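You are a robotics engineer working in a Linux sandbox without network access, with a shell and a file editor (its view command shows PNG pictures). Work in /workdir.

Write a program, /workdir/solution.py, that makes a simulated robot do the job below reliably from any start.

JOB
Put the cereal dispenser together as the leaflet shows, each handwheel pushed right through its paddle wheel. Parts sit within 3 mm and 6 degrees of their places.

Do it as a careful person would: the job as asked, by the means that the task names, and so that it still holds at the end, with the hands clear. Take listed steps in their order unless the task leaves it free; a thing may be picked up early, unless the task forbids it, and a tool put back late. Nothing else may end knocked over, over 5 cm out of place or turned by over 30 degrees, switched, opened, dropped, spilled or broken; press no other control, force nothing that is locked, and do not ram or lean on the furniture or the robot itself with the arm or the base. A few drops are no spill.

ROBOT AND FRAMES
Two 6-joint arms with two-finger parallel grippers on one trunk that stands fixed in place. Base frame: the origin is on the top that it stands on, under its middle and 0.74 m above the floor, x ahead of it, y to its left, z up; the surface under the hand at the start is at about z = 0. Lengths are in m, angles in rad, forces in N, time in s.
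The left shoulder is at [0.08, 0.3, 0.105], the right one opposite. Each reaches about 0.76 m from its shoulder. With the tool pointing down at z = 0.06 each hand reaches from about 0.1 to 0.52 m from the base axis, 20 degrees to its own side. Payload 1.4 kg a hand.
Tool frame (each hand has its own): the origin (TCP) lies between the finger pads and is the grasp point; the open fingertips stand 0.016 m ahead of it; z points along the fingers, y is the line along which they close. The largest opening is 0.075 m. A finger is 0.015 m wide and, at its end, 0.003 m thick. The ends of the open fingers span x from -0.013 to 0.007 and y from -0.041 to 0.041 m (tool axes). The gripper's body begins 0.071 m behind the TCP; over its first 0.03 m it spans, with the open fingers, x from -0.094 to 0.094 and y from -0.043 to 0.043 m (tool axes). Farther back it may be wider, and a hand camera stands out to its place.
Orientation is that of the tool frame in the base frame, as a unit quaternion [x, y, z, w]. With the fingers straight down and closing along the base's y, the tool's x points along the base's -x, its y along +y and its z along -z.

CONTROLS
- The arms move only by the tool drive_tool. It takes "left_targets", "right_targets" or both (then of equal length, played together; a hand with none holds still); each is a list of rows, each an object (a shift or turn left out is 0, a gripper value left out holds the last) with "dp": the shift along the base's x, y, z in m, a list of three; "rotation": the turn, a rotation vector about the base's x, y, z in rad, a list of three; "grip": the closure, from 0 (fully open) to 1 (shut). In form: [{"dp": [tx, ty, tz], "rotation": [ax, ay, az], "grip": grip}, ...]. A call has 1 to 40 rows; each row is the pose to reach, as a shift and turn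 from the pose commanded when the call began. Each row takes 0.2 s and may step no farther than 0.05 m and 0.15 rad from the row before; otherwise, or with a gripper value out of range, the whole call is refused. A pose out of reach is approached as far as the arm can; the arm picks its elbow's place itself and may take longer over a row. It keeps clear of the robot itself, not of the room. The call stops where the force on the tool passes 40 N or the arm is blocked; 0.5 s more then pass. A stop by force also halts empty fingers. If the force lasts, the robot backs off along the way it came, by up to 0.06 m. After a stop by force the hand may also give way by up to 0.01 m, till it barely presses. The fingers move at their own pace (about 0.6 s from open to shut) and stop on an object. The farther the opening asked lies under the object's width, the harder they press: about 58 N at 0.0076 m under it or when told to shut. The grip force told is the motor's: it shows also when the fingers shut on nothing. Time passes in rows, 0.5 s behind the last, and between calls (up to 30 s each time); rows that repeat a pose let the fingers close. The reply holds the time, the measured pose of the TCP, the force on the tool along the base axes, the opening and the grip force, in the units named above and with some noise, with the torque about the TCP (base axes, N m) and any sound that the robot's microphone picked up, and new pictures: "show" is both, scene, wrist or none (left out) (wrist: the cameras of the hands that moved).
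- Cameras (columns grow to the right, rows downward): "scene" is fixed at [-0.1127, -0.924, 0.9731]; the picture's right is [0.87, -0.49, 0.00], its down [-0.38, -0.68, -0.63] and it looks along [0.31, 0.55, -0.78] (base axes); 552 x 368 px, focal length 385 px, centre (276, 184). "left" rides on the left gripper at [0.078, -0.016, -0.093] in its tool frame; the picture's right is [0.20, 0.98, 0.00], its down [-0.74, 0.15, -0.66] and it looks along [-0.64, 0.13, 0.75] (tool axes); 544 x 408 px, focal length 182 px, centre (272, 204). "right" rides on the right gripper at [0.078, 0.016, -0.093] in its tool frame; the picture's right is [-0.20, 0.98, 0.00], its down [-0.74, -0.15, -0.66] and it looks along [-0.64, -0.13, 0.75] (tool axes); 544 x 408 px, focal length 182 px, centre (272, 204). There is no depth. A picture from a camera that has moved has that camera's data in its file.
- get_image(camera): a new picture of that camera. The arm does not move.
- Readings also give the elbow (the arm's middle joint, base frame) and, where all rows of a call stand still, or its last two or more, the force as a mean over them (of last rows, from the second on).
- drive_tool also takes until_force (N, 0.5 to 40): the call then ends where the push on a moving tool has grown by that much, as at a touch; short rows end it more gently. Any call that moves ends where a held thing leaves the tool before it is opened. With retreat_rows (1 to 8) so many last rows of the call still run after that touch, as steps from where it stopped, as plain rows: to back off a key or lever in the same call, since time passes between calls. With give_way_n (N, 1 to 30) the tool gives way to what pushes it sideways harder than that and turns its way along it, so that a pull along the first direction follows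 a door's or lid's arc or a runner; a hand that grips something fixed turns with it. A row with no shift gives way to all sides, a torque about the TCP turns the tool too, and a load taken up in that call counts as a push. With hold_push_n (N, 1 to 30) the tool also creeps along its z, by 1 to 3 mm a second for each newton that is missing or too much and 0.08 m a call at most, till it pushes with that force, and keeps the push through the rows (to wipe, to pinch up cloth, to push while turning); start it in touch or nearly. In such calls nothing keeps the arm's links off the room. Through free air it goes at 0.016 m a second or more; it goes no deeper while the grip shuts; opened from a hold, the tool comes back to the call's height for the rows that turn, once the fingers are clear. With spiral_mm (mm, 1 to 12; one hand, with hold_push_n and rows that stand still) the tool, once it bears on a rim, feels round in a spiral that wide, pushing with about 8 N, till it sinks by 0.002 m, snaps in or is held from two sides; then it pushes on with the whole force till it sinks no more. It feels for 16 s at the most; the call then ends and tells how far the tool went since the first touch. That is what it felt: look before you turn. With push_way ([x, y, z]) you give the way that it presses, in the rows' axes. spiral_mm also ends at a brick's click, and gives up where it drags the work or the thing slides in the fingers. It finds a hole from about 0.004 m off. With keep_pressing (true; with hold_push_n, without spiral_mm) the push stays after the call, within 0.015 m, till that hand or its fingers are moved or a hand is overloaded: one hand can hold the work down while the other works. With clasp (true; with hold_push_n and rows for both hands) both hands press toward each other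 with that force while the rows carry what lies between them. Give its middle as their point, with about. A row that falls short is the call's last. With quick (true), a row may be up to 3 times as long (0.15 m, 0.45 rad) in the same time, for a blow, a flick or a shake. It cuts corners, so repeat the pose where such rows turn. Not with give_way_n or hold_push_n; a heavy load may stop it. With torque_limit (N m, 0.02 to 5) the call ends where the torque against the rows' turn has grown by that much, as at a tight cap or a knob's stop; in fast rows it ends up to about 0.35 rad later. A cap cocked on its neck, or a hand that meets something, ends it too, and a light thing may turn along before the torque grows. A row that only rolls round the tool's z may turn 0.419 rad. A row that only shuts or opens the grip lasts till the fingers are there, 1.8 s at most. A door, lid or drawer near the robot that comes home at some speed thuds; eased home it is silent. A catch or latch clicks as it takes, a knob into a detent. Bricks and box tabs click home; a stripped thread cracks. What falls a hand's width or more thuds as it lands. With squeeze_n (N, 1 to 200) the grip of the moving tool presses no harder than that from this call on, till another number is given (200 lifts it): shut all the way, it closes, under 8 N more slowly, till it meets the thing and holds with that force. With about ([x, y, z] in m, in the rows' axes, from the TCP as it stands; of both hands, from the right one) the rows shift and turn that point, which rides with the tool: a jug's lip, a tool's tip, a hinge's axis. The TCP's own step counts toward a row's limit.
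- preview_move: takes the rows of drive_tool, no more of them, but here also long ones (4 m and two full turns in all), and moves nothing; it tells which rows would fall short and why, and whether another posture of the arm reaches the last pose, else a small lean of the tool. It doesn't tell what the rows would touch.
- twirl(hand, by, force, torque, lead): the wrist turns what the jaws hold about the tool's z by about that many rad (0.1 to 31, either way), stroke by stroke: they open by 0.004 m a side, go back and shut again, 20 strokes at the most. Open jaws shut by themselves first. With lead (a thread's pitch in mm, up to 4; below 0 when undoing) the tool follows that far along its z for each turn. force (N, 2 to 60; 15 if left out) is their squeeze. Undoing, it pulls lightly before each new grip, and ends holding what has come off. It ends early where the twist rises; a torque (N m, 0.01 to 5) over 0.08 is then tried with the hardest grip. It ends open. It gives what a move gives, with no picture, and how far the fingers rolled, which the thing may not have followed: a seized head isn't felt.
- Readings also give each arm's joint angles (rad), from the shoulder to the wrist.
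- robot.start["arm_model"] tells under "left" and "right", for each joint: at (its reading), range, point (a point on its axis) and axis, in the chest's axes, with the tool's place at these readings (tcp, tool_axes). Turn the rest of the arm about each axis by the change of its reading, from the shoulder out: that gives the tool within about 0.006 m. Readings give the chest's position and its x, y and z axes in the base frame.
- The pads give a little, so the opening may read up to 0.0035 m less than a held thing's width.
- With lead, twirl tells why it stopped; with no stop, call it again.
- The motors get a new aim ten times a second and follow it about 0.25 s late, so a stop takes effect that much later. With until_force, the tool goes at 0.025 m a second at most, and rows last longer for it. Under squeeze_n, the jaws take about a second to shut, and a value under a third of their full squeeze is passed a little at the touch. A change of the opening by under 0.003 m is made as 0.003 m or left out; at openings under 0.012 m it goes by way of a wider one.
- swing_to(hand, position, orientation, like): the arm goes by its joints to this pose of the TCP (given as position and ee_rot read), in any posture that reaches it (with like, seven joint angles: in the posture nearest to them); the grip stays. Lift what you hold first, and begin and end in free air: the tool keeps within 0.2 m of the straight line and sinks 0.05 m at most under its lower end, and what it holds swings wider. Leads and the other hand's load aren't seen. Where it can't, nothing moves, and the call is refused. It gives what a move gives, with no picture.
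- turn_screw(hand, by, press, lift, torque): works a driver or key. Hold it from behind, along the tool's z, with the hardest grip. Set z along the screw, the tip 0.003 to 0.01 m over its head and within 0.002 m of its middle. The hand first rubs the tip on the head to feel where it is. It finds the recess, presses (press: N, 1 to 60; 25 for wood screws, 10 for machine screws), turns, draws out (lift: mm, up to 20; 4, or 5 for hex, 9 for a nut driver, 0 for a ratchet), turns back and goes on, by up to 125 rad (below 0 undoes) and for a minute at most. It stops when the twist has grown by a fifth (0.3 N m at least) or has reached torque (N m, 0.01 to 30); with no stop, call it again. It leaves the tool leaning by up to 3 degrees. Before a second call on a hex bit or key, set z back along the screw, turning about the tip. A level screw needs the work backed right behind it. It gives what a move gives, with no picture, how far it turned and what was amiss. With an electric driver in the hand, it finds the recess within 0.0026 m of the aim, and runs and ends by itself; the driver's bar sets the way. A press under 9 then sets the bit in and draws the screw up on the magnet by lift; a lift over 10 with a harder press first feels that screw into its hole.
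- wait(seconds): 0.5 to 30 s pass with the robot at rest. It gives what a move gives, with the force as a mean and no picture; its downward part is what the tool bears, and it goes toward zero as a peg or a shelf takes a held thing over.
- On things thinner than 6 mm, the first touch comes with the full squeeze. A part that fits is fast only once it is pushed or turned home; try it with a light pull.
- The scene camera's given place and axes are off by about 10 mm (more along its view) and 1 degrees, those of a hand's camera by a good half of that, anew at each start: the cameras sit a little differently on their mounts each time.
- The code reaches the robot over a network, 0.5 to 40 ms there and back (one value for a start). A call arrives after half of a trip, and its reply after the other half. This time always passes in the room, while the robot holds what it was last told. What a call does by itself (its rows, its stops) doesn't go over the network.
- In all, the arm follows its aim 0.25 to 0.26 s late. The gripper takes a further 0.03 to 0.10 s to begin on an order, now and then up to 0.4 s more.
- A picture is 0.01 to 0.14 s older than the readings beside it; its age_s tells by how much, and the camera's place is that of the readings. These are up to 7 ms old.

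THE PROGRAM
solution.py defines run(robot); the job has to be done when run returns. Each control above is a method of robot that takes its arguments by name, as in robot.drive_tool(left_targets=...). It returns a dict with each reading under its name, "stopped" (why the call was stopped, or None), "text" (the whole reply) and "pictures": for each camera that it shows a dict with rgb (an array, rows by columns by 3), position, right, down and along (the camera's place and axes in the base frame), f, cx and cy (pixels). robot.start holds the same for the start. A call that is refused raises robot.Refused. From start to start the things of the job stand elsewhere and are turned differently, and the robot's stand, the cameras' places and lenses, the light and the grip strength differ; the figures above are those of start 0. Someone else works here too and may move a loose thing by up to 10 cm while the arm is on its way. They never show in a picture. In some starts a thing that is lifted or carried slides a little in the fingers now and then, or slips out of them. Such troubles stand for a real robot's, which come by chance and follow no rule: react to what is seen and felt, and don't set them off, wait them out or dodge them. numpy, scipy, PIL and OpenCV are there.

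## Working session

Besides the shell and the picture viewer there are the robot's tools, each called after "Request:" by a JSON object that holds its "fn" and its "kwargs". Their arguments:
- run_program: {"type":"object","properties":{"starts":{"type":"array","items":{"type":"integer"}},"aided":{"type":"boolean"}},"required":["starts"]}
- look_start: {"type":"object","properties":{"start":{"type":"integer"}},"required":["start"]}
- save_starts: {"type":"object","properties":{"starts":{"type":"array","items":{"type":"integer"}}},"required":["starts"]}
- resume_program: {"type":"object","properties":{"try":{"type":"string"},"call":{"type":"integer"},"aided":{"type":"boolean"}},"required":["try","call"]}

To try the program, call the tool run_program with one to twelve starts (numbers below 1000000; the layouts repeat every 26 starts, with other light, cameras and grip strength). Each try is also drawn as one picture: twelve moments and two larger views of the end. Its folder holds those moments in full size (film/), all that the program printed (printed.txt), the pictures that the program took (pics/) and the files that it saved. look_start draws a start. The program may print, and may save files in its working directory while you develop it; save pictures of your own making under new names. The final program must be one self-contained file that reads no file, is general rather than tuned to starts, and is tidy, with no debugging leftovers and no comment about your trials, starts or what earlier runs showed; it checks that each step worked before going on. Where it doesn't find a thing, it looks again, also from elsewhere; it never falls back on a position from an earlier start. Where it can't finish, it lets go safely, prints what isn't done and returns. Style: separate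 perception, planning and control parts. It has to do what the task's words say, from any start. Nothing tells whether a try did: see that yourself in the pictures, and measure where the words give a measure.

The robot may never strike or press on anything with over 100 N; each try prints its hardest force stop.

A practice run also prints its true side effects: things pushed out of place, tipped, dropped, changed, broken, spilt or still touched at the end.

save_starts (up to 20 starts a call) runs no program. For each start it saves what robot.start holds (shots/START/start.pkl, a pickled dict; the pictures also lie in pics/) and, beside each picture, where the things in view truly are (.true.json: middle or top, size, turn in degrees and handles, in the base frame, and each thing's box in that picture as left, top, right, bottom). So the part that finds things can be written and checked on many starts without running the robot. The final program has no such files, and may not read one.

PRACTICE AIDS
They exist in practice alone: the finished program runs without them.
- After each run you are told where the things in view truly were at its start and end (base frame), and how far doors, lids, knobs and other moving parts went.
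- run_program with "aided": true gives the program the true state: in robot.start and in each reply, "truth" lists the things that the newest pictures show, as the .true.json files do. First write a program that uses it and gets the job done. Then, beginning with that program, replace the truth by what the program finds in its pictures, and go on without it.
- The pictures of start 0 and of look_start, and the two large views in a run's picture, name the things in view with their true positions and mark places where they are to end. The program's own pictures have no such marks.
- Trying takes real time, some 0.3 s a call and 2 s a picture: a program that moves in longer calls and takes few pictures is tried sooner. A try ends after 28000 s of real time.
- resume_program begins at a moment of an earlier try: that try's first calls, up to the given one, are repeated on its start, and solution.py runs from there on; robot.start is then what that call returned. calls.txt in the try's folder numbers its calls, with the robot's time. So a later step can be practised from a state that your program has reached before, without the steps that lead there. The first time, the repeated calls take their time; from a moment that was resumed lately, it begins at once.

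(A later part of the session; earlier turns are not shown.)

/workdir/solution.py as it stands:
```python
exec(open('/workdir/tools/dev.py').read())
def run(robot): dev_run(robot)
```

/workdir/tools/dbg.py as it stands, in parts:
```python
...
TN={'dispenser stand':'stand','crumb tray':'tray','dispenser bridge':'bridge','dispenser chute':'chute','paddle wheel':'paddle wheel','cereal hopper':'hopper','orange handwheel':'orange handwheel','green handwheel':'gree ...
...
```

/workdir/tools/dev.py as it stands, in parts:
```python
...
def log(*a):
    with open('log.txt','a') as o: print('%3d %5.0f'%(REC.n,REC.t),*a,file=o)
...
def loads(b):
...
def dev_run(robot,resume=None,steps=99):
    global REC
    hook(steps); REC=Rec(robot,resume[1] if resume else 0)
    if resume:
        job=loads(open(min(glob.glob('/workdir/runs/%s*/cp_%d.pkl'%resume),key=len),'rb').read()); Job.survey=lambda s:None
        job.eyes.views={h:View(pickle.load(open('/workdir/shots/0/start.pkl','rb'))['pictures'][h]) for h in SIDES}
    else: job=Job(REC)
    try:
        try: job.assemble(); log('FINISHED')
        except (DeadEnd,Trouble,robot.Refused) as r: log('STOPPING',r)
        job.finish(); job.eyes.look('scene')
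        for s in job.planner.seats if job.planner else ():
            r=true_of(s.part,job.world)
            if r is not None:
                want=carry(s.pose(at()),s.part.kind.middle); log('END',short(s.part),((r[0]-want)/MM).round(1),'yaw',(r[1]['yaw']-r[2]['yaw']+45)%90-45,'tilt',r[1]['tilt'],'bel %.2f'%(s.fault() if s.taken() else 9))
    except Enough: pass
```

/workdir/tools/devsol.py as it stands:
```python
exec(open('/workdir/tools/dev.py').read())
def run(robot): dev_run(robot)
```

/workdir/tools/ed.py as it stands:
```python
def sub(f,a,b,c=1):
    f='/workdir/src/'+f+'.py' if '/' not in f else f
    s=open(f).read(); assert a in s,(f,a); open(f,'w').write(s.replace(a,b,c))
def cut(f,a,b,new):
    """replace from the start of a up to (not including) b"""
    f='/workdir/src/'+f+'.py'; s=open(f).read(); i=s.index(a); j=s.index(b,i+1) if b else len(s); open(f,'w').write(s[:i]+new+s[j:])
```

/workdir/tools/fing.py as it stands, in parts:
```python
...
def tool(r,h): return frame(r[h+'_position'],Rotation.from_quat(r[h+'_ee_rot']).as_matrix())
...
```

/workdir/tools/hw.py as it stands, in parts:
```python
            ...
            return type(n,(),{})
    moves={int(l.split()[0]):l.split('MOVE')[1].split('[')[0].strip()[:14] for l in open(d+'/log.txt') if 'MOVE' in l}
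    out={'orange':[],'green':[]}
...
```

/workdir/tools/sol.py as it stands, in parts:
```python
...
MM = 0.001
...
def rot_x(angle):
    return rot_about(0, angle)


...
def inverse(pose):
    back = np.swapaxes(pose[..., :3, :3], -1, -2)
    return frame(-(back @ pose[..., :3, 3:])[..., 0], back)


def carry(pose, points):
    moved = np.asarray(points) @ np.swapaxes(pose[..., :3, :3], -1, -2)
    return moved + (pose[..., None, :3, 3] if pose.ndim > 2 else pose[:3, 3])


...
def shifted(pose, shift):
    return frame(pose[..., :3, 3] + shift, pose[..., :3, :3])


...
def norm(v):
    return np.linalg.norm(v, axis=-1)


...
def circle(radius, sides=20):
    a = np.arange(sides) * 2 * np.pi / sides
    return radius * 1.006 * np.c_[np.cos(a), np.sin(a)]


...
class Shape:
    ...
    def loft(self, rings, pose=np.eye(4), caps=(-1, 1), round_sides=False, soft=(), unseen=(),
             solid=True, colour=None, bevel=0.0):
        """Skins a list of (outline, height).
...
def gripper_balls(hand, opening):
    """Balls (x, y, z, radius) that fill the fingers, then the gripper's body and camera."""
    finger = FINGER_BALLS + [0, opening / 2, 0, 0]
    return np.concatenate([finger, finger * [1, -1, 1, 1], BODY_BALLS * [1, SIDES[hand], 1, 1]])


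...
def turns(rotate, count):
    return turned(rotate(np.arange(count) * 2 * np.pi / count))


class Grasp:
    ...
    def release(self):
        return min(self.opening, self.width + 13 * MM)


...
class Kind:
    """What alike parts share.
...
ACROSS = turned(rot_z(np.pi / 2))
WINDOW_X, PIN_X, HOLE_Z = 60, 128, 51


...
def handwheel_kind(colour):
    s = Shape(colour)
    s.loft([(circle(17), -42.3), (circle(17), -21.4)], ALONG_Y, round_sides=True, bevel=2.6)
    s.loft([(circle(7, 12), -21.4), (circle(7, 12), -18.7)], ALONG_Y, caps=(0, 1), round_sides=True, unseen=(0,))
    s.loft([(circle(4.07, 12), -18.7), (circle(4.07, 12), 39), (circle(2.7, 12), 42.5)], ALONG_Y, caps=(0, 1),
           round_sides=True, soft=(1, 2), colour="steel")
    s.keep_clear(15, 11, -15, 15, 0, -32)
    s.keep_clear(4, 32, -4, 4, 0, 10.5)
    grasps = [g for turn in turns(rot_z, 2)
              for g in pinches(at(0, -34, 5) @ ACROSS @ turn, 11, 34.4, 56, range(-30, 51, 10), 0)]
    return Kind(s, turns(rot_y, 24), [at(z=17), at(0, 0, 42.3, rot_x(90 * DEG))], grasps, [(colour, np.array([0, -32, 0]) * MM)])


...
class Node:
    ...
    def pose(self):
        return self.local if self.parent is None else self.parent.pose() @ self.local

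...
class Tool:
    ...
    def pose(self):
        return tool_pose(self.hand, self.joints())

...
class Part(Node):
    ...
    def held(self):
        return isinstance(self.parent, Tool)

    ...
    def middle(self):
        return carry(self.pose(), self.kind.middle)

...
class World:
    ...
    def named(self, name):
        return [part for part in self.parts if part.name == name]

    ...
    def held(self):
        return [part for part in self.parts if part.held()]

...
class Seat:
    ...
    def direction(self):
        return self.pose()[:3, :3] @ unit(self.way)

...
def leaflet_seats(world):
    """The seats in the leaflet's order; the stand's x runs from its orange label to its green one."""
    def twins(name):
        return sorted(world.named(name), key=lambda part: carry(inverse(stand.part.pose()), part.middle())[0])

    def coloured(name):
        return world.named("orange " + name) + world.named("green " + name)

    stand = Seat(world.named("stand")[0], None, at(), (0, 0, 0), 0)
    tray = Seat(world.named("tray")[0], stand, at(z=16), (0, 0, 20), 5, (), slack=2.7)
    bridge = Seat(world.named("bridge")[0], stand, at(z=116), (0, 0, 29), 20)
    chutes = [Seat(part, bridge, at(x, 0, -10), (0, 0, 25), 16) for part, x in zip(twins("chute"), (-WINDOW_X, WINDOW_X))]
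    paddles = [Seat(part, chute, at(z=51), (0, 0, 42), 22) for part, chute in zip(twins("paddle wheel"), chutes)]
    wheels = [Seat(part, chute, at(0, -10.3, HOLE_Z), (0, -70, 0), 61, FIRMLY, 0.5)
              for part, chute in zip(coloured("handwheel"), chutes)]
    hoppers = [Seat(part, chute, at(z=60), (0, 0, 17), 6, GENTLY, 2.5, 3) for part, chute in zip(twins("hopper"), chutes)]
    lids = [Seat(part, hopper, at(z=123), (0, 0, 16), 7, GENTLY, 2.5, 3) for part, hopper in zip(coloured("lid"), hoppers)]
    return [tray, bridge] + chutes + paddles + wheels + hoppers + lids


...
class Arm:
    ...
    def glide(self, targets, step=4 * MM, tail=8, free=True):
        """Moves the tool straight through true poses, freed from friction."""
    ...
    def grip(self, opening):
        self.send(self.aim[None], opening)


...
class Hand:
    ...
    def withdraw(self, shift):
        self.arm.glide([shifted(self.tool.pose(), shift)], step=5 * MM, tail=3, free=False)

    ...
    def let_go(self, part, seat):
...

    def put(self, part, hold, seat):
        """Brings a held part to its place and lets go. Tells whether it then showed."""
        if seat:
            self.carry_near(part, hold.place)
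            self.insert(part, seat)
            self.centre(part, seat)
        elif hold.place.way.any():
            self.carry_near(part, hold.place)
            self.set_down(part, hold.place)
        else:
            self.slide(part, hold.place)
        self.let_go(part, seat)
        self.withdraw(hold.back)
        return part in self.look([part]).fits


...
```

```bash
cd /workdir; python3 - <<'E'
exec(open('tools/ed.py').read())
sub('d_parts','''WINDOW_X, PIN_X, HOLE_Z = 60, 128, 51
''','''WINDOW_X, PIN_X, HOLE_Z, KNOB_RADIUS, KNOB_FACE = 60, 128, 51, 17, -42.3
''')
sub('d_parts','''s.loft([(circle(17), -42.3), (circle(17), -21.4)]''','''s.loft([(circle(KNOB_RADIUS), KNOB_FACE), (circle(KNOB_RADIUS), -21.4)]''')
sub('d_parts','''    return Kind(s, turns(rot_y, 24), [at(z=17), at(0, 0, 42.3, rot_x(90 * DEG))], grasps, [(colour, np.array([0, -32, 0]) * MM)])''',
'''    lies = [at(z=KNOB_RADIUS), at(0, 0, -KNOB_FACE, rot_x(90 * DEG))]
    return Kind(s, turns(rot_y, 24), lies, grasps, [(colour, np.array([0, -32, 0]) * MM)])''')
sub('k_plan','61, FIRMLY, 0.5)','61, FIRMLY, 2.0)')
sub('n_handle','''    def put(self, part, hold, seat):''','''    def push_home(self, seat, opening=9 * MM):
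        """Pushes with the fingers on the knob of a handwheel that has been let go, as it may jam while it is held."""
        start, balls = self.tool.pose(), gripper_balls(self.name, opening)[:FINGER_COUNT]
        x, y, z = carry(inverse(seat.pose()) @ start, balls[:, :3]).T
        touch = np.max(y + balls[:, 3], where=np.hypot(x, z) < KNOB_RADIUS * MM + balls[:, 3] / 2, initial=KNOB_FACE * MM) - KNOB_FACE * MM
        before = lambda gap: shifted(start, (touch + gap) * seat.direction())
        self.arm.glide([before(12 * MM)], tail=4)
        self.arm.grip(opening)
        self.arm.glide([before(-8 * MM)], step=2.5 * MM, tail=5, free=False)
        self.arm.glide([before(12 * MM)], tail=2, free=False)
        self.arm.grip(seat.part.grasp.release())

    def put(self, part, hold, seat):''')
sub('n_handle','''        self.let_go(part, seat)
        self.withdraw(hold.back)''','''        self.let_go(part, seat)
        if seat and "handwheel" in part.name:
            self.push_home(seat)
        self.withdraw(hold.back)''')
E
X="CHECKPOINT|plan 0" N=110 W=150 tools/lg 047_start270 55 175 | grep -v "misfit@[0-9][0-9]"
```

```text
/workdir/runs/047_start270
 60 110 glide err [-4. 1.3 -0.6] [ 0.3 0. -0.7] F [-6.7, -0.2, -17.2]
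 61 110 look right st 0.35/375
 63 112 grip 30 -> 30.0
 64 116 glide err [ 2.1 -0.5 -1.3] [-0.1 0. -0.2] F [0.1, 0.1, -0.9]
 65 116 look right st 0.53/309
 65 116 DONE stand T [ 0. 0. 65.] yaw 0 tilt 0 z [0.0, 0.13] bel [ 0. -0. 2.] st [0.299, -0.296]
 65 116 MOVE tray right 0.9 seat [-80. 43. 68. 68. 90. 99.] [ 8. 3. 120. 55. 89. -76.] plan 4s
 67 128 look right tr 0.46/224
 69 132 look right tr 0.54/185
 70 136 glide err [ 0.2 -0.4 1.9] [-0.2 0.2 -0. ] F [-0.5, 2.7, -2.0]
 71 136 look right tr 0.57/177
 72 140 TEXT stopped in row 19 (right hand): the force on the tool passed its limit at 40 N (the readings are from after the stop); the commanded pose
 74 142 grip 30 -> 30.0
 75 145 glide err [-1. 2.8 -3.6] [-0. 0.2 -0.1] F [1.0, -2.9, 0.5]
 75 145 TROUBLE the right arm stopped in row 19 (right hand): the force on the tool passed its limit at 40 N (the readings are from after the stop); t
 76 145 look scene 
 76 145 MOVE tray right 1.5 seat [-74. 45. 62. 68. 80. -74.] [ 5. -16. 136. 57. 80. -78.] plan 1s
 78 153 look right tr 0.62/165
 80 158 look right tr 0.52/344
 81 163 glide err [-0.5 0.4 -0.4] [-0.1 0.1 0.1] F [0.6, -2.1, 0.9]
 82 164 grip 0 -> 2.4
 83 168 glide err [-1. 6.5 -9.7] [ 1.7 0.5 -0. ] F [-1.4, 5.0, -4.2]
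 84 168 look right tr 0.58/291
 86 175 look scene 
 87 175 look right st 0.44/450 tr 0.70/222
 89 178 look right st 0.49/208 tr 0.64/223
 91 184 glide err [-1.1 -0.2 0.3] [ 0. 0.2 -0. ] F [0.7, -0.3, 0.1]
 91 184 misfit@9 1.3 0.3 [ 0.3 -1.2 0.2 -0.2 -0. -0. ]
 92 187 glide err [-1.4 -0.2 -0.6] [ 0. 0.3 -0.1] F [0.9, 0.8, -0.5]
 92 187 misfit@9 1.7 -0.7 [ 0.5 -1.5 -0.8 -0.3 0. -0.1]
 93 189 glide err [-0.1 0.4 -0.7] [0.1 0. 0.1] F [-0.6, 0.1, -0.9]
 94 189 look right tr 0.61/223
 95 192 glide err [-0.9 -0.2 -0.8] [ 0.1 0.4 -0.1] F [1.4, -0.3, -1.3]
 96 192 look right tr 0.61/223
 97 195 glide err [-0.7 -1.1 0.2] [-0.4 0.2 0.2] F [1.1, 0.3, -0.6]
 98 198 glide err [-0.2 -1. 3. ] [-0.3 -0.4 0.2] F [-0.9, 0.0, 0.9]
 99 200 glide err [6.2 2.3 3.9] [ 0.1 -1.3 0.2] F [2.1, 3.9, 2.5]
100 203 glide err [5.3 2.3 4.5] [ 0.6 -1.4 0.4] F [0.6, 1.3, 0.9]
101 205 glide err [1.5 1.1 3.8] [ 0.3 -0.8 0.4] F [-0.6, -1.4, 1.5]
102 205 look right tr 0.62/222
102 205 misfit@0 4.2 5.0 [-1.1 3.7 4.2 1.8 -0.2 0.2]
102 205 misfit@0 4.2 5.0 [-1.1 3.7 4.2 1.8 -0.2 0.2]
103 207 glide err [ 0.7 -0.4 -1.6] [ 0. -0.1 -0. ] F [1.4, 0.5, -1.8]
104 210 glide err [ 0.3 -0.3 -0.1] [-0.4 -0.2 -0. ] F [-1.3, 1.9, -1.7]
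104 210 misfit@9 0.6 0.5 [ 0.4 0.5 0.1 0.3 -0.3 -0. ]
105 210 look right tr 0.60/225
105 210 misfit@9 0.8 -0.5 [ 0.1 0.3 -0.8 -0. -0.3 0.3]
106 213 glide err [-1.3 -0. -0.4] [-0.3 0.4 0.2] F [1.9, -0.2, -0.8]
107 215 glide err [ 0.2 -0.3 3.5] [-0. -0.1 0.3] F [-1.2, 1.9, 1.5]
108 218 glide err [5. 2.6 4.2] [ 0.4 -1.3 0.3] F [1.5, 2.9, 1.2]
109 221 glide err [4.2 2.8 4.6] [ 1. -1.4 0.6] F [-1.5, -1.8, 2.8]
110 223 glide err [1.7 0.9 4.6] [ 0.7 -0.7 0.5] F [-2.5, -2.5, 2.5]
111 223 look right tr 0.52/273
111 223 misfit@0 4.3 6.1 [-0.4 4.1 5.1 1.7 -0.5 0.2]
111 223 misfit@0 4.3 6.1 [-0.4 4.1 5.1 1.7 -0.5 0.2]
112 224 glide err [ 0.2 0.1 -0. ] [0.2 0. 0.1] F [1.4, -0.2, -0.3]
113 227 glide err [0.1 0.1 0.6] [-0.1 -0.1 0.1] F [0.0, 0.8, -1.1]
113 227 misfit@9 0.3 0.7 [-0.2 0.1 0.6 0.1 -0.1 0.1]
114 227 look right tr 0.54/276
114 227 misfit@9 1.4 -0.4 [-0.7 -0.3 -0.7 -0.5 -0.1 0.4]
115 230 glide err [ 0.1 0.2 -0.6] [0.1 0.2 0.2] F [2.0, 1.2, -1.9]
115 230 misfit@9 0.7 -0.5 [-0.4 -0. -0.7 -0.2 0.1 0.2]
116 230 look right tr 0.54/275
116 230 misfit@9 1.0 -0.7 [-0.6 0.1 -0.9 -0.4 0. 0.3]
117 233 glide err [-0.7 -0.2 -1.2] [-0.2 0.3 0.3] F [1.9, 0.6, -1.7]
118 235 glide err [0.1 0.3 4. ] [-0.1 -0.2 0.4] F [-0.7, 0.3, 1.9]
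119 238 glide err [6.1 2.2 4.2] [ 0.2 -1.5 0.3] F [2.3, 4.5, 2.9]
120 241 glide err [5.3 2.4 4.6] [ 0.7 -1.8 0.5] F [-0.6, -0.5, 1.8]
121 243 glide err [2. 1. 4.5] [ 0.7 -1. 0.5] F [-1.5, -2.3, 2.8]
122 243 look right tr 0.53/275
122 243 misfit@0 4.5 6.0 [-0.4 4.3 5.1 2. -0.3 0.1]
122 243 misfit@0 4.5 6.0 [-0.4 4.3 5.1 2. -0.3 0.1]
123 245 glide err [ 0.3 0.1 -1.1] [ 0.1 -0.2 -0.1] F [-1.5, -0.9, -1.8]
124 248 glide err [-0.2 -0.7 0.5] [-0.2 -0.2 -0.1] F [-1.3, 1.3, -1.6]
124 248 misfit@9 1.0 0.8 [ 0.9 -0. 0.6 0.2 -0.2 -0.1]
125 250 glide err [-0.4 0.2 -0.2] [ 0. 0.1 -0.2] F [-1.7, 0.7, -1.1]
125 250 misfit@9 0.8 -0.2 [-0.1 -0.4 -0.2 -0.1 0. -0.2]
126 250 look right tr 0.55/275
126 250 misfit@9 1.4 -1.0 [-1. -0.6 -1.4 -0.6 0.2 0.2]
127 253 glide err [-0.7 0.7 -1.2] [0.3 0.3 0.1] F [-0.2, 1.4, -1.8]
128 256 glide err [0. 1.6 0.4] [0.1 0.1 0.4] F [0.0, 0.1, -1.2]
129 258 glide err [-0.2 0.6 -0.4] [0.2 0.1 0.1] F [0.5, 0.1, -1.9]
130 258 look right tr 0.55/275
131 261 glide err [ 0.1 -1.5 -0.4] [-0.5 0.2 0.2] F [2.2, 0.8, -0.6]
132 264 glide err [ 0.1 -1.8 4.2] [-0.4 -0.3 0.1] F [-0.8, 1.8, 2.8]
133 266 glide err [7.7 2.2 4.4] [ 0.4 -1.7 -0. ] F [2.4, 2.3, 2.4]
134 269 glide err [6.2 2.4 4.9] [ 1. -1.9 0.4] F [-2.6, 0.6, 1.6]
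135 271 glide err [3.2 0.8 3.9] [ 0.9 -1.5 0.4] F [-3.2, -2.2, 3.3]
136 271 look right tr 0.55/272
136 271 misfit@0 5.6 5.6 [-0.5 5.4 4.7 2.3 -0.1 0.1]
136 271 misfit@0 5.6 5.6 [-0.5 5.4 4.7 2.3 -0.1 0.1]
137 273 glide err [ 0.5 -0.6 -0.7] [ 0. 0.1 -0.2] F [2.3, 0.8, -0.4]
138 275 glide err [ 1.2 -0.9 -0.1] [-0.3 -0.4 -0.2] F [-0.2, 0.3, -0.7]
138 275 TROUBLE the tray does not go in T [-0.5 4. 29. ] yaw 181 tilt 3 z [0.017, 0.042] bel [ 1. -3. 17.] st [0.299, -0.296]
139 275 look right tr 0.53/275
140 275 look right tr 0.54/276
141 275 look scene 
143 285 look scene 
144 285 look right st 0.86/56 tr 0.59/280
146 289 look right st 0.64/126 tr 0.65/274
148 295 glide err [-1.9 -0.3 0.6] [-0.3 0.6 -0. ] F [0.1, -0.3, -1.6]
148 295 misfit@9 2.3 1.6 [ 0.7 -2.1 1. -0.6 -0.4 -0. ]
```

```bash
cd /workdir; cat > tools/ins.py <<'E'
"""ins.py run name support a b : true and believed offsets of a held part from its support at each look"""
exec(open('/workdir/tools/dev.py').read())
d=sorted(glob.glob('/workdir/runs/%s*'%sys.argv[1]))[0]; name,sup,a,b=sys.argv[2],sys.argv[3],int(sys.argv[4]),int(sys.argv[5])
L={}
for l in open(d+'/log.txt'):
    w=l.split()
    if w and w[0].isdigit(): L.setdefault(int(w[0]),[]).append(l)
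for n in range(a,b+1):
    s=''
    for f in glob.glob(d+'/look_%d_*.pkl'%n):
        W,cam,pic,wat,T=loads(open(f,'rb').read())
        held=[p for p in W.parts if p.held()]
        if not held or not T or cam=='scene': continue
        S=W.named('stand')[0].pose(); m=held[0].middle()
        c=[t for t in T if TN.get(t['name'])==held[0].name]; u=[t for t in T if sup in t['name'] and t['centre'][2]>.05]
        if not c: continue
        t=min(c,key=lambda t:norm(np.array(t['centre'])-m)); u=[x for x in u if x is not t]
        if u: last=min(u,key=lambda x:norm((np.array(x['centre'])-m)[:2]))
        elif 'last' not in globals(): continue
        v=S[:3,:3].T@(np.array(t['centre'])-last['centre'])/MM
        s='TRUE %s yaw %d tilt %d %s'%(v.round(0),(t['yaw']-last['yaw']+45)%90-45,t['tilt'],'' if u else '(old)')
    ls=L.get(n,[]); mis=[l for l in ls if 'misfit' in l]; lk=[l.split('look')[1].strip() for l in ls if 'look' in l]; tr=[l.strip()[:70] for l in ls if 'TROUBLE' in l or 'MOVE' in l or 'DONE' in l]
    if s or tr: print(n,mis[-1].split('misfit')[1].strip().split(' ',3)[0] if mis else '',re.sub(' +',' ',mis[-1][mis[-1].index('['):].strip()) if mis else '',s,'|',lk[0][5:] if lk else '',*tr)
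E
sed -i '2a import re' tools/ins.py; python3 tools/ins.py 047_start271 hopper chute 392 617
```

```text
392    |   grha 0.65/58 392   769   DONE green handwheel [-0.1 -0.6 -0.3  0.1  3.4 -0.3] T [ 5 392   769 MOVE hopper right 1.3 seat [-41.   7. 109.  13.  93.   2.] [
403   TRUE [341.  82. -66.] yaw 40 tilt 3  |   ho 0.54/264
406   TRUE [ -7.  35. 130.] yaw -17 tilt 2  |   !st 0.00/0 ho 0.56/263
408   TRUE [ 13.  -7. 118.] yaw 1 tilt 2  |   !st 0.52/8 ho 0.60/264
415 @11 [ 0.7 -1.6 -1.4 -0.3 -0.4 0.3] TRUE [ -0.  -4. 101.] yaw 0 tilt 0  |   ho 0.60/264
417 @11 [ 0. -1.3 -1.4 -0.3 -0.3 0.3] TRUE [ -0.  -3. 102.] yaw 0 tilt 0  |   ho 0.61/263
422 @0 [-5.2 0. 5.9 0.4 0.9 0.1] TRUE [-4. -2. 98.] yaw 0 tilt 1  |   ho 0.61/264
426 @10 [ 0.7 0.1 0.4 -0.1 -0. -0.2] TRUE [  1.  -1. 102.] yaw -1 tilt 0  |   ho 0.60/263
428 @2 [ 1.5 0.5 -0.5 -0.3 -0.3 -0.2] TRUE [-0. -0. 93.] yaw 1 tilt 0  |   ho 0.60/262
430 @0 [-0.1 2.1 0.3 0.5 0.3 0. ] TRUE [ 1. -1. 92.] yaw 1 tilt 1  |   ho 0.60/262
438 @0 [-0.8 0.9 -0.6 0.2 0.2 -0.2]  |  ho 0.41/254 438   865   DONE hopper [-0.8  0.9 -0.6  0.2  0.2 -0.2] T [-61.1   0.2 438   865 MOVE hopper right 1.2 seat [-62.  29.  79.  22.  75. -14.] [
448   TRUE [495.  11. -56.] yaw 43 tilt 2  |   ho 0.47/250
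451   TRUE [ 86.  77. 108.] yaw -7 tilt 1  |   ho 0.57/247
453   TRUE [ 15.  -4. 118.] yaw 2 tilt 1  |   !st 0.00/0 ho 0.63/220
457 @10 [ 0.3 0.7 -0.8 0.2 -0.1 -0.3] TRUE [ -0.  -3. 101.] yaw 2 tilt 0  |   ho 0.61/219
462 @0 [-0.2 1.6 6.2 1.2 0.1 -0.4] TRUE [-0. -3. 98.] yaw 3 tilt 1  |   ho 0.61/220
465 @10 [-0.6 0.3 0.3 0.2 0. -0.3] TRUE [  1.  -3. 102.] yaw 3 tilt 0  |   ho 0.61/220
470 @0 [ 1.3 4. 6.1 0.8 0. -0.5] TRUE [ 1. -0. 98.] yaw 3 tilt 0  |   ho 0.60/220
474 @10 [ 0.3 -0.1 -0.9 -0. -0.1 -0.1] TRUE [  1.  -3. 101.] yaw 3 tilt 1  |   ho 0.60/219
479 @0 [-1.9 0.8 6.7 1. 0. -0.3] TRUE [-1. -4. 98.] yaw 3 tilt 0  |   ho 0.61/220
482 @10 [-1.3 -1.4 -0.2 -0. 0.2 0. ] TRUE [  1.  -3. 102.] yaw 3 tilt 1  |   ho 0.61/220
484 @10 [-0.3 -1. 0. -0.2 0.1 0. ] TRUE [  1.  -3. 102.] yaw 3 tilt 1  |   ho 0.61/220
489 @0 [ 3.6 2.3 6.2 1. -0.1 -0.2] TRUE [ 5. -1. 98.] yaw 3 tilt 0  |   ho 0.61/219
491    |  491   993 TROUBLE the hopper does not go in T [ 64.   -1.4 237. ] yaw 
492   TRUE [  2.   1. 110.] yaw 3 tilt 0  |   ho 0.61/219
493   TRUE [  2.   1. 110.] yaw 3 tilt 0  |   ho 0.61/219
494    |  494   993 MOVE hopper right 2.2 seat [ -2. -29.  92.  65.  82.  -7.] [
496   TRUE [ 10.  -1. 126.] yaw 3 tilt 1  |   !st 0.00/0 ho 0.62/219
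499 @10 [-0.3 0.4 -0.1 -0.1 -0.1 -0.1] TRUE [  1.  -1. 102.] yaw 3 tilt 1  |   ho 0.61/218
504 @0 [ 1.6 2.4 6.2 0.9 -0.2 -0.5] TRUE [ 3. -1. 98.] yaw 2 tilt 0  |   ho 0.61/219
507 @10 [ 0. -0.5 -0.2 -0. -0.1 -0.1] TRUE [  1.  -3. 101.] yaw 3 tilt 1  |   ho 0.61/219
512 @0 [-0.4 0.7 6.5 0.9 0.1 -0.5] TRUE [-0. -2. 98.] yaw 3 tilt 0  |   ho 0.61/219
515 @10 [ 0.3 0.3 -0.2 0.2 -0. -0.3] TRUE [  1.  -1. 101.] yaw 3 tilt 1  |   ho 0.61/220
520 @0 [ 4.4 2.9 5.9 0.8 -0.5 -0.1] TRUE [ 5.  0. 98.] yaw 3 tilt 1  |   ho 0.61/219
523 @10 [ 0.4 -0.3 -0.8 0.1 -0.1 0.4] TRUE [  2.  -3. 101.] yaw 3 tilt 1  |   ho 0.61/219
528 @0 [-1.5 2.5 5.1 0.5 -0.1 -0.3] TRUE [-1. -1. 97.] yaw 1 tilt 0  |   ho 0.61/219
530    |  530  1081 TROUBLE the hopper does not go in T [ 59.   -1.1 236. ] yaw 
531   TRUE [ -0.  -1. 109.] yaw 2 tilt 0  |   ho 0.62/219
532   TRUE [ -0.  -1. 109.] yaw 2 tilt 0  |   ho 0.61/219
533    |  533  1081 MOVE hopper right 4.0 seat [ -1. -29.  92.  65.  83.  -6.] [
535   TRUE [  9.  -1. 127.] yaw 2 tilt 1  |   !st 0.00/0 ho 0.60/219
538 @10 [ 0.8 1. 1. 0.2 -0.2 -0.5] TRUE [ -0.  -3. 103.] yaw 1 tilt 1  |   ho 0.61/221
540 @10 [ 0.3 0.4 -0.3 0.1 -0.1 -0.4] TRUE [ -0.  -3. 101.] yaw 2 tilt 1  |   ho 0.61/219
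545 @0 [-1. 0.6 6.3 0.8 0.3 -0.4] TRUE [-1. -4. 98.] yaw 3 tilt 0  |   ho 0.62/219
548 @10 [-0.6 -0.4 0.3 0.3 0.2 0. ] TRUE [  1.  -4. 102.] yaw 3 tilt 0  |   ho 0.61/219
553 @0 [ 0.9 3.4 5. 0.5 0.4 -0.3] TRUE [ 1. -0. 97.] yaw 1 tilt 0  |   ho 0.61/218
556 @10 [ 0.1 0.5 0.3 0.1 -0. -0.1] TRUE [ -0.  -3. 102.] yaw 1 tilt 1  |   ho 0.62/218
561 @2 [-2.8 0.8 2.6 0.6 0.1 -0. ] TRUE [-2. -2. 98.] yaw 3 tilt 0  |   ho 0.61/218
566 @0 [-0.5 6. 4.5 1.6 0.1 -0.1] TRUE [-1.  1. 98.] yaw 2 tilt 1  |   ho 0.61/218
569 @10 [-0.2 0.6 1.3 0.4 0. -0.1] TRUE [ -0.  -3. 103.] yaw 2 tilt 0  |   ho 0.61/218
574 @0 [ 2. 0.3 6.1 0.8 -0.1 -0.3] TRUE [ 3. -4. 98.] yaw 3 tilt 0  |   ho 0.58/218
576    |  576  1187 TROUBLE the hopper does not go in T [ 61.9  -3.2 237. ] yaw 
577   TRUE [  2.  -2. 109.] yaw 3 tilt 1  |   ho 0.62/219
578   TRUE [  2.  -2. 109.] yaw 3 tilt 1  |   ho 0.62/218
579    |  579  1187 MOVE hopper right 3.9 [ 0.14 -0.54] [ -1. -29.  92.  65.  83
582   TRUE [ 270. -220.   53.] yaw 9 tilt 3  |   ho 0.58/218
584   TRUE [ 264. -195.  -53.] yaw 19 tilt 2  |   ho 0.60/218
589    |   ho 0.59/433 589  1206   DONE hopper  T [ 336.9 -181.9   65. ] yaw -70 tilt 0 z [0. 589  1206 MOVE hopper right 1.8 seat [-55. -43. 144.  29.  98.   6.] [
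599   TRUE [ 264. -194.  -58.] yaw 21 tilt 2  |   ho 0.45/387
602   TRUE [ 90.  37. 122.] yaw -21 tilt 5  |   !st 0.00/0 ho 0.46/394
604   TRUE [ 12.  -4. 121.] yaw 1 tilt 1  |   !st 0.00/0 ho 0.43/394 !pawh 0.11/47
608 @10 [ 0.4 -0.7 -1.8 -0.5 -0.1 0.6] TRUE [  1.  -1. 102.] yaw 1 tilt 1  |   ho 0.46/394 !pawh 0.21/9
610 @2 [ 0.4 -1. 0.9 0. 0.1 0.1] TRUE [-0. -2. 96.] yaw 0 tilt 1  |   ho 0.49/360 !pawh 0.00/0
612 @0 [ 1.1 0.4 -0.6 0.4 -0.1 -0.2] TRUE [ 1. -2. 93.] yaw 0 tilt 2  |   ho 0.52/355 !pawh 0.00/0
```

```bash
cd /workdir; cat tools/relook.py | head -30; python3 tools/relook.py 047_start271 415,457,453,608 1.2; python3 - <<'E'
import sys
sys.argv=['']
exec(open('/workdir/tools/dev.py').read())
for n in (388,392,435,438,457,499,540,612):
  for f in glob.glob('/workdir/runs/047_start271/look_%d_*.pkl'%n):
    W,cam,pic,wat,T=loads(open(f,'rb').read())
    print(n,[(t['name'][-6:],t['yaw']) for t in T if t['name'].split()[-1] in('chute','stand','hopper','bridge') and t['centre'][2]>.06], 'bel',[(p.name[:2],round(np.degrees(np.arctan2(p.pose()[1,0],p.pose()[0,0])),1)) for p in W.parts if p.name in('chute','stand','hopper') and p.pose()[2,3]>-.01 and (p.parent or p.name=='stand')])
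E
```

```text
"""relook.py run n[,n..] [scale] [box] : redo looks offline and draw them"""
exec(open('/workdir/tools/dev.py').read())
def load(run,n):
    f=glob.glob(f'/workdir/runs/{run}/look_{n}_*.pkl')[-1] if str(n).isdigit() else f'/workdir/runs/{run}/look_{n}.pkl'
    r=loads(open(f,'rb').read())
    if r[2]['rgb'].ndim<3: r[2]['rgb']=cv2.imdecode(r[2]['rgb'],1)
    return r
def redo(run,n):
    W,cam,pic,watched,T=load(run,n); tried={}; fol=Sight.follow
    def fol2(s,part,w):
        f=fol(s,part,w); tried[part]=f; return f
    Sight.follow=fol2; s=Eyes(None,W).study(cam,pic,watched); Sight.follow=fol
    tried.update(s.fits); return W,s,tried,watched,T
if __name__=='__main__':
    run=min(glob.glob('/workdir/runs/%s*'%sys.argv[1]),key=len).split('/')[-1]; ims=[]
    sc=float(sys.argv[3]) if len(sys.argv)>3 else 1
    box=None if len(sys.argv)<5 else 'fit' if sys.argv[4]=='fit' else [int(v) for v in sys.argv[4].split(',')]
    for n in sys.argv[2].split(','):
        W,s,tried,watched,T=redo(run,n)
        print(n,' '.join('%s%s %.2f/%d'%('' if p in s.fits else '!',short(p),f.support,f.size) for p,f in tried.items() if f.size))
        fs=[f for p,f in tried.items() if box!='fit' or p is watched[0]]
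        ims.append(draw(s.view,fs if not os.environ.get('RAW') or box=='fit' else [],sc,box,text=n))
    sheet(ims,int(os.environ.get('COLS',min(len(ims),3 if sc!=1 else 2))))
415 br 0.73/48 ch 0.64/232 grha 0.77/24 grli 0.63/53 pawh 0.40/180 !st 0.52/9 ho 0.60/264
457 !grli 0.80/11 ho 0.76/59 ho 0.61/219
453 ho 0.70/71 ho 0.63/220
608 br 0.75/29 ch 0.65/64 grli 0.73/47 !pawh 0.21/9 !st 0.38/12 ho 0.63/213 ho 0.46/394
388 [(' stand', -87.0), ('bridge', -87.0), (' chute', 93.0), ('hopper', -137.0), (' chute', -87.0), ('hopper', -137.0)] bel [('st', np.float64(-84.7)), ('ch', np.float64(-84.6)), ('ch', np.float64(-85.0))]
392 [(' stand', -87.0), ('bridge', -87.0), (' chute', 93.0), ('hopper', -137.0), (' chute', -87.0), ('hopper', -137.0)] bel [('st', np.float64(-84.7)), ('ch', np.float64(-84.6)), ('ch', np.float64(-85.0))]
435 [(' stand', -87.0), ('bridge', -87.0), (' chute', 93.0), ('hopper', -88.0), (' chute', -87.0), ('hopper', -137.0)] bel [('st', np.float64(-84.7)), ('ch', np.float64(-84.5)), ('ch', np.float64(-84.6)), ('ho', np.float64(-84.5))]
438 [(' stand', -87.0), ('bridge', -87.0), (' chute', 93.0), ('hopper', -88.0), (' chute', -87.0), ('hopper', -137.0)] bel [('st', np.float64(-84.7)), ('ch', np.float64(-84.5)), ('ch', np.float64(-84.6)), ('ho', np.float64(-84.5))]
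457 [(' stand', -87.0), ('bridge', -87.0), (' chute', 93.0), ('hopper', -88.0), (' chute', -87.0), ('hopper', -85.0)] bel [('st', np.float64(-84.7)), ('ch', np.float64(-84.6)), ('ho', np.float64(-84.6)), ('ch', np.float64(-84.6)), ('ho', np.float64(-84.8))]
499 [(' stand', -87.0), ('bridge', -87.0), (' chute', 92.0), ('hopper', -88.0), (' chute', -87.0), ('hopper', -84.0)] bel [('st', np.float64(-84.7)), ('ch', np.float64(-84.6)), ('ho', np.float64(-84.7)), ('ch', np.float64(-84.6)), ('ho', np.float64(-84.8))]
540 [(' stand', -87.0), ('bridge', -87.0), (' chute', 92.0), ('hopper', -88.0), (' chute', -86.0), ('hopper', -84.0)] bel [('st', np.float64(-84.7)), ('ch', np.float64(-84.6)), ('ho', np.float64(-84.8)), ('ch', np.float64(-84.6)), ('ho', np.float64(-84.8))]
612 [(' stand', -87.0), ('bridge', -87.0), (' chute', 93.0), ('hopper', -88.0), (' chute', -87.0), ('hopper', -87.0)] bel [('st', np.float64(-84.7)), ('ch', np.float64(-84.6)), ('ho', np.float64(-84.7)), ('ch', np.float64(-84.6)), ('ho', np.float64(-84.9))]
```

View /workdir/view/a.png

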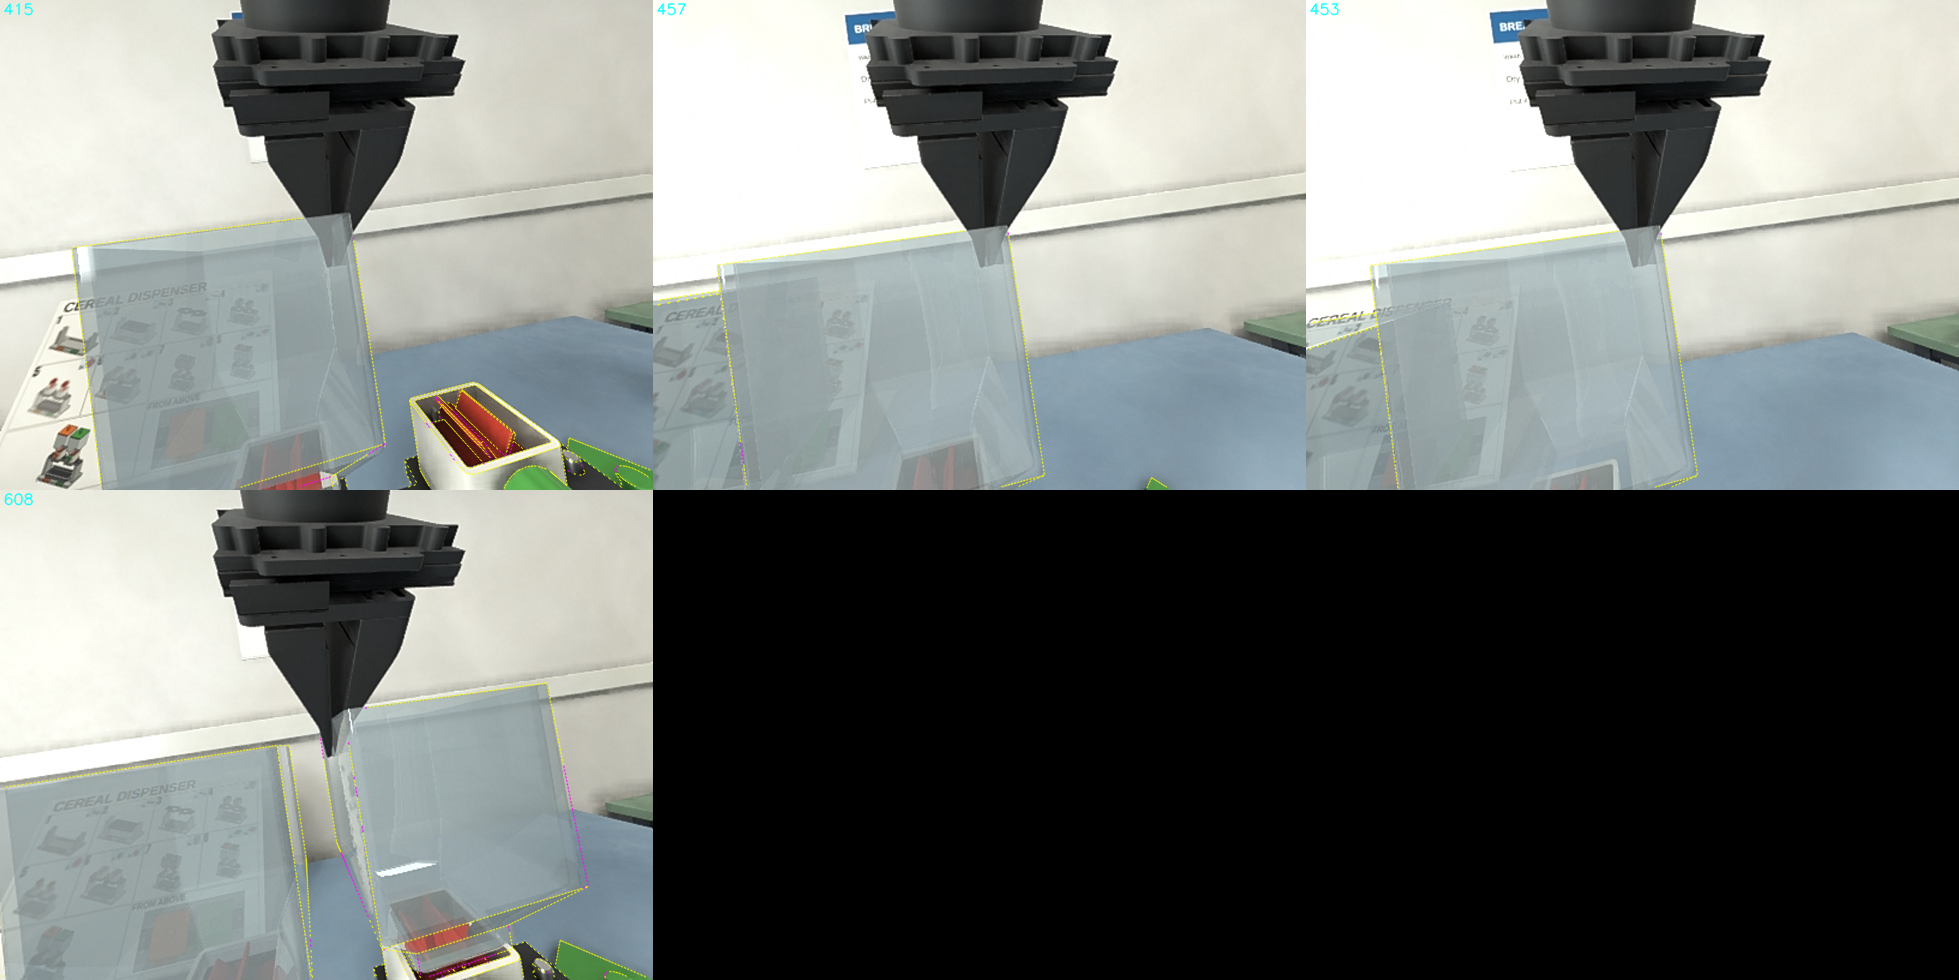

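```bash
cd /workdir; cat tools/nest_exp.py; grep -c CHECKPOINT runs/047_start271/log.txt; ls runs/047_start271/cp_* | tr '\n' ' '; X="CHECKPOINT|plan 0|glide|misfit|circle" N=60 W=170 tools/lg 047_start262 500 600
```

```text
"""capture range experiments"""
exec(open('/workdir/tools/dev.py').read())
def rel(self,part,seat):
    T=REC.T; t=min([t for t in T if TN.get(t['name'])==part.name],key=lambda t:norm(t['centre']-part.middle()))
    sp=seat.support.part; s=min([t for t in T if TN.get(t['name'])==sp.name],key=lambda t:norm(t['centre']-sp.middle()))
    want=carry(seat.local,part.kind.middle)-sp.kind.middle
    if sp.name=='stand': want[2]=0.026-0.065
    return (sp.pose()[:3,:3].T@(np.array(t['centre'])-s['centre'])-want)/MM,t['tilt'],s
def strat_A(self,part,seat,P):
    self.arm.glide([shifted(P,-2.5*MM*UP)@inverse(part.local)],step=2*MM,tail=5,free=False)
def strat_B(self,part,seat,P):
    out=unit(self.tool.pose()[:3,2]*[1,1,0]); P=shifted(P,-1.2*MM*out); t=lambda g:shifted(P,g*MM*UP)@inverse(part.local)
    self.arm.glide([t(6)],step=2*MM,tail=0,free=False)
    self.arm.circle(t(4),UP,2.5*MM)
    self.arm.glide([t(-2)],step=2*MM,tail=5,free=False)
def nest(self,part,seat,P,half,rise,inward,push,low,far):
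    hand=inverse(P)@self.tool.pose(); d=hand[:2,2] if far else hand[:2,3]
    signs=np.where(d>=0,1,-1); corner=at(*(signs*half))
    def target(inw,height,lean):
        a=lean*rise/(2*np.array(half))
        return P@corner@at(*(-signs*inw),height,rot_x(-signs[1]*a[1])@rot_y(signs[0]*a[0]))@inverse(corner)@inverse(part.local)
    self.arm.glide([target(inward,seat.depth/MM+3,1)],step=3*MM,tail=2,free=False)
    self.arm.glide([target(inward,low,1),target(-push,low,1),target(-push,-1.5,0)],step=2*MM,tail=3,free=False)
def strat_C(self,part,seat,P): nest(self,part,seat,P,(43.7,43.7),5.5,3.5,2.0,2,True)
def strat_T(self,part,seat,P): nest(self,part,seat,P,(100,40),7.5,4,5,-1.5,False)
def make(strats,offs):
  def insert(self,part,seat):
    front,supports=lambda: seat.pose_at(norm(seat.way))@inverse(part.local),seat.place().supports
    v,_=self.vantage(part,seat); self.go(v); self.watch_held(part,supports[-1:]); self.go(front(),settle=True)
    for name in strats:
        out=name+': '
        for o in offs:
            ready=seat.depth+4*MM
            self.arm.glide([seat.pose_at(ready)@inverse(part.local)]); self.watch_held(part)
            e,_,s0=rel(self,part,seat); now=inverse(seat.pose())@part.pose()
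            bias=e[:2]*MM-carry(now,part.kind.middle)[:2]
            P=seat.pose()@frame(np.r_[np.array(o)*MM-bias,0])
            self.arm.glide([shifted(P,ready*seat.direction())@inverse(part.local)])
            globals()['strat_'+name](self,part,seat,P)
            self.look([part]); e,tilt,s=rel(self,part,seat)
            out+='\n  %s->%s t%d sup %s t%d mis %.1f %s'%(o,e.round().astype(int),tilt,((np.array(s['centre'])-s0['centre'])/MM).round().astype(int),s['tilt'],seat.misfit(0.0)[1]/MM,NOTE.pop() if NOTE else '')
            self.withdraw((ready-seat.misfit(0.0)[1])*seat.direction())
        print(out)
    raise Enough()
  Hand.insert=insert
def spiral(self,target,r0,r1,turns_,step=1.6):
    across=np.eye(3)[:2]; n=int(turns_*np.pi*(r0+r1)/step)+2
    a=np.linspace(0,turns_*2*np.pi,n); r=np.linspace(r0,r1,n)*MM
    shifts=r[:,None]*np.c_[np.cos(a),np.sin(a)]@across
    rows=joints_for(self.name,shifted(target,shifts))-self.tool.misreading()
    self.arm.drive(self.arm.trembling(rows,1))
def feel(self,part,seat,P,g,rings):
    out=unit(self.tool.pose()[:3,2]*[1,1,0]); P=shifted(P,-1.0*MM*out); t=lambda g:shifted(P,g*MM*UP)@inverse(part.local)
    self.arm.glide([t(7)],step=2*MM,tail=0,free=False); gaps=[]
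    for r0,r1 in rings:
        spiral(self,t(g),r0,r1,1.1); gaps.append(round(float(seat.misfit(0.0)[1]/MM),1))
        if gaps[-1]<g+1.2: break
    here=part.pose(); d=(here-P)[:3,3]*[1,1,0]*0.5
    self.arm.glide([shifted(t(-2),d)],step=2*MM,tail=5,free=False); log('gaps',gaps); NOTE.append(gaps)
NOTE=[]
def strat_D(self,part,seat,P): feel(self,part,seat,P,3,((1,2.5),(2.5,4),(4,5.5)))
def strat_E(self,part,seat,P): feel(self,part,seat,P,1,((1,3),(3,4.5),(4.5,6)))
def strat_P(self,part,seat,P):
    t=lambda b:shifted(P,-b*UP)@inverse(part.local); gaps=[]
    self.arm.glide([t(2.5*MM)],step=2*MM,tail=5,free=False)
    for r,b in seat.feels:
        gaps.append(round(float(seat.misfit(0.0)[1]/MM),1))
        if seat.misfit(0.0)[1]<seat.snug: break
        self.arm.circle(t(b),UP,r)
    NOTE.append(gaps)
def strat_H(self,part,seat,P): feel(self,part,seat,P,2,((1,2.5),(2.5,4),(4,5.5)))
def strat_G(self,part,seat,P): feel(self,part,seat,P,0,((1,2.5),(2.5,4),(4,5.5)))
def strat_U(self,part,seat,P): nest(self,part,seat,P,(100,40),8.5,7,7.5,-2.5,False)
def strat_V(self,part,seat,P): nest(self,part,seat,P,(100,40),7.5,5.5,4.0,-1.0,False)
def strat_W(self,part,seat,P,half=(100,40),rise=7.5,inward=5,push=4,low=-1.5):
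    hand=inverse(P)@self.tool.pose(); signs=np.where(hand[:2,3]>=0,1,-1); corner=at(*(signs*half)); notes=[signs]
    def target(inw,height,lean):
        a=lean*rise/(2*np.array(half))
        return P@corner@at(*(-signs*inw),height,rot_x(-signs[1]*a[1])@rot_y(signs[0]*a[0]))@inverse(corner)@inverse(part.local)
    for t in (target(inward,seat.depth/MM+3,1),target(inward,low,1),target(-push,low,1),target(-push,-1.5,0)):
        self.arm.glide([t],step=2*MM,tail=2,free=False); r=self.eyes.robot.get_image(camera=self.name); e,tilt,s=rel(self,part,seat)
        tr=[t for t in REC.T if t['name']=='crumb tray'][0]
        notes.append('%s t%d z%s k%s'%(e.round().astype(int),tilt,[round(z*1000)-16 for z in tr['foot_top_z']],(offset(P,part.pose())/spread(1,1)).round(1)))
    NOTE.append('\n     '+'\n     '.join(map(str,notes)))

def strat_N(self,part,seat,P):
    keep=seat.local; seat.local=inverse(seat.support.part.pose())@P; seat.attempts=0; n=REC.n
    ok=self.engage(part,seat); seat.local=keep; NOTE.append('%s %d'%(ok,REC.n-n))
23
runs/047_start271/cp_119.pkl runs/047_start271/cp_148.pkl runs/047_start271/cp_168.pkl runs/047_start271/cp_17.pkl runs/047_start271/cp_180.pkl runs/047_start271/cp_212.pkl runs/047_start271/cp_242.pkl runs/047_start271/cp_266.pkl runs/047_start271/cp_296.pkl runs/047_start271/cp_321.pkl runs/047_start271/cp_36.pkl runs/047_start271/cp_364.pkl runs/047_start271/cp_392.pkl runs/047_start271/cp_438.pkl runs/047_start271/cp_494.pkl runs/047_start271/cp_533.pkl runs/047_start271/cp_55.pkl runs/047_start271/cp_579.pkl runs/047_start271/cp_589.pkl runs/047_start271/cp_619.pkl runs/047_start271/cp_662.pkl runs/047_start271/cp_693.pkl runs/047_start271/cp_94.pkl /workdir/runs/047_start262
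502 1078 look left !pawh 0.00/0 ho 0.41/136
502 1078 DONE hopper [ 0.1 -0. 0. 0.4 -0.2 -0.4] T [ 59. 1.8 231. ] yaw 0 tilt 0 z [0.166, 0.296] bel [ 1. -1. 1.] st [0.262, -0.122]
504 1082 look left !pawh 0.00/0 orli 0.56/240
506 1086 look left !pawh 0.00/0 !orli 0.03/342
506 1086 TROUBLE the orange lid is not where it was T [-220.8 82.6 16. ] yaw -11 tilt 0 z [0.0, 0.032] bel [32. 58. 0.] st [0.262, -0.122]
507 1086 look scene !pawh 0.24/23 +orli 0.70/67
509 1090 look left !pawh 0.00/0
509 1090 MOVE orange lid left 3.5 seat [ 20. -6. 142. 9. 50. -44.] [58. 5. 64. 59. 83. -5.] plan 1s
511 1092 look left !pawh 0.00/0 orli 0.65/253
513 1096 look left !pawh 0.00/0 orli 0.48/327
516 1105 grip 0 -> 22.7
518 1108 look left !pawh 0.00/0 orli 0.48/294
520 1112 look scene 
521 1112 look left !st 0.00/0 !pawh 0.00/0 orli 0.49/285
523 1114 look left !st 0.00/0 orli 0.49/293 !ho 0.30/327
523 1114 TROUBLE the place for the orange lid does not show T [-51.5 -18.2 337. ] yaw -11 tilt 6 z [0.315, 0.36] bel [-5. 2. 4.] st [0.262, -0.122]
524 1114 look left orli 0.50/286
525 1114 look left orli 0.50/294
526 1114 look scene !pawh 0.00/0
528 1117 look left !st 0.00/0 orli 0.49/286 !ho 0.28/332
528 1117 TROUBLE the place for the orange lid does not show T [-51.7 -13.1 338. ] yaw -11 tilt 6 z [0.315, 0.361] bel [-6. -4. 4.] st [0.262, -0.122]
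529 1117 look left orli 0.50/286
530 1117 look left orli 0.51/286 !ho 0.29/325
531 1117 look scene !pawh 0.00/0
533 1119 look left !st 0.00/0 orli 0.50/291
538 1132 look left !pawh 0.00/0 orli 0.42/237
540 1136 look left !pawh 0.00/0 orli 0.47/295
545 1152 look left !pawh 0.00/0 orli 0.43/236
549 1159 look left !pawh 0.00/0 orli 0.48/295
554 1175 look left orli 0.42/237
559 1191 look left !pawh 0.00/0 orli 0.47/289
564 1201 look left !pawh 0.00/0 orli 0.42/238
567 1207 look left !pawh 0.00/0 orli 0.47/290
572 1223 look left !pawh 0.00/0 orli 0.48/290
576 1230 look left !pawh 0.00/0 orli 0.48/290
578 1234 look left !pawh 0.00/0 orli 0.48/290
581 1240 look left !pawh 0.00/0 orli 0.48/290
586 1255 look left orli 0.47/290
588 1259 TROUBLE the orange lid does not go in T [-51.7 6.2 312. ] yaw 0 tilt 1 z [0.294, 0.329] bel [-8. -4. 12.] st [0.262, -0.122]
589 1259 look left orli 0.48/290
590 1259 look left orli 0.47/290
591 1259 look scene !pawh 0.00/0
591 1259 MOVE orange lid left 7.3 [0.14 0.1 ] [58. 8. 57. 63. 82. -6.] [ 94. -34. 158. 26. 134. 51.] plan 1s
593 1265 look scene !pawh 0.32/21
594 1265 look left !pawh 0.00/0 orli 0.52/291
596 1270 look left !pawh 0.00/0 orli 0.54/291 !grli 0.23/76
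599 1275 grip 35 -> 34.8
```

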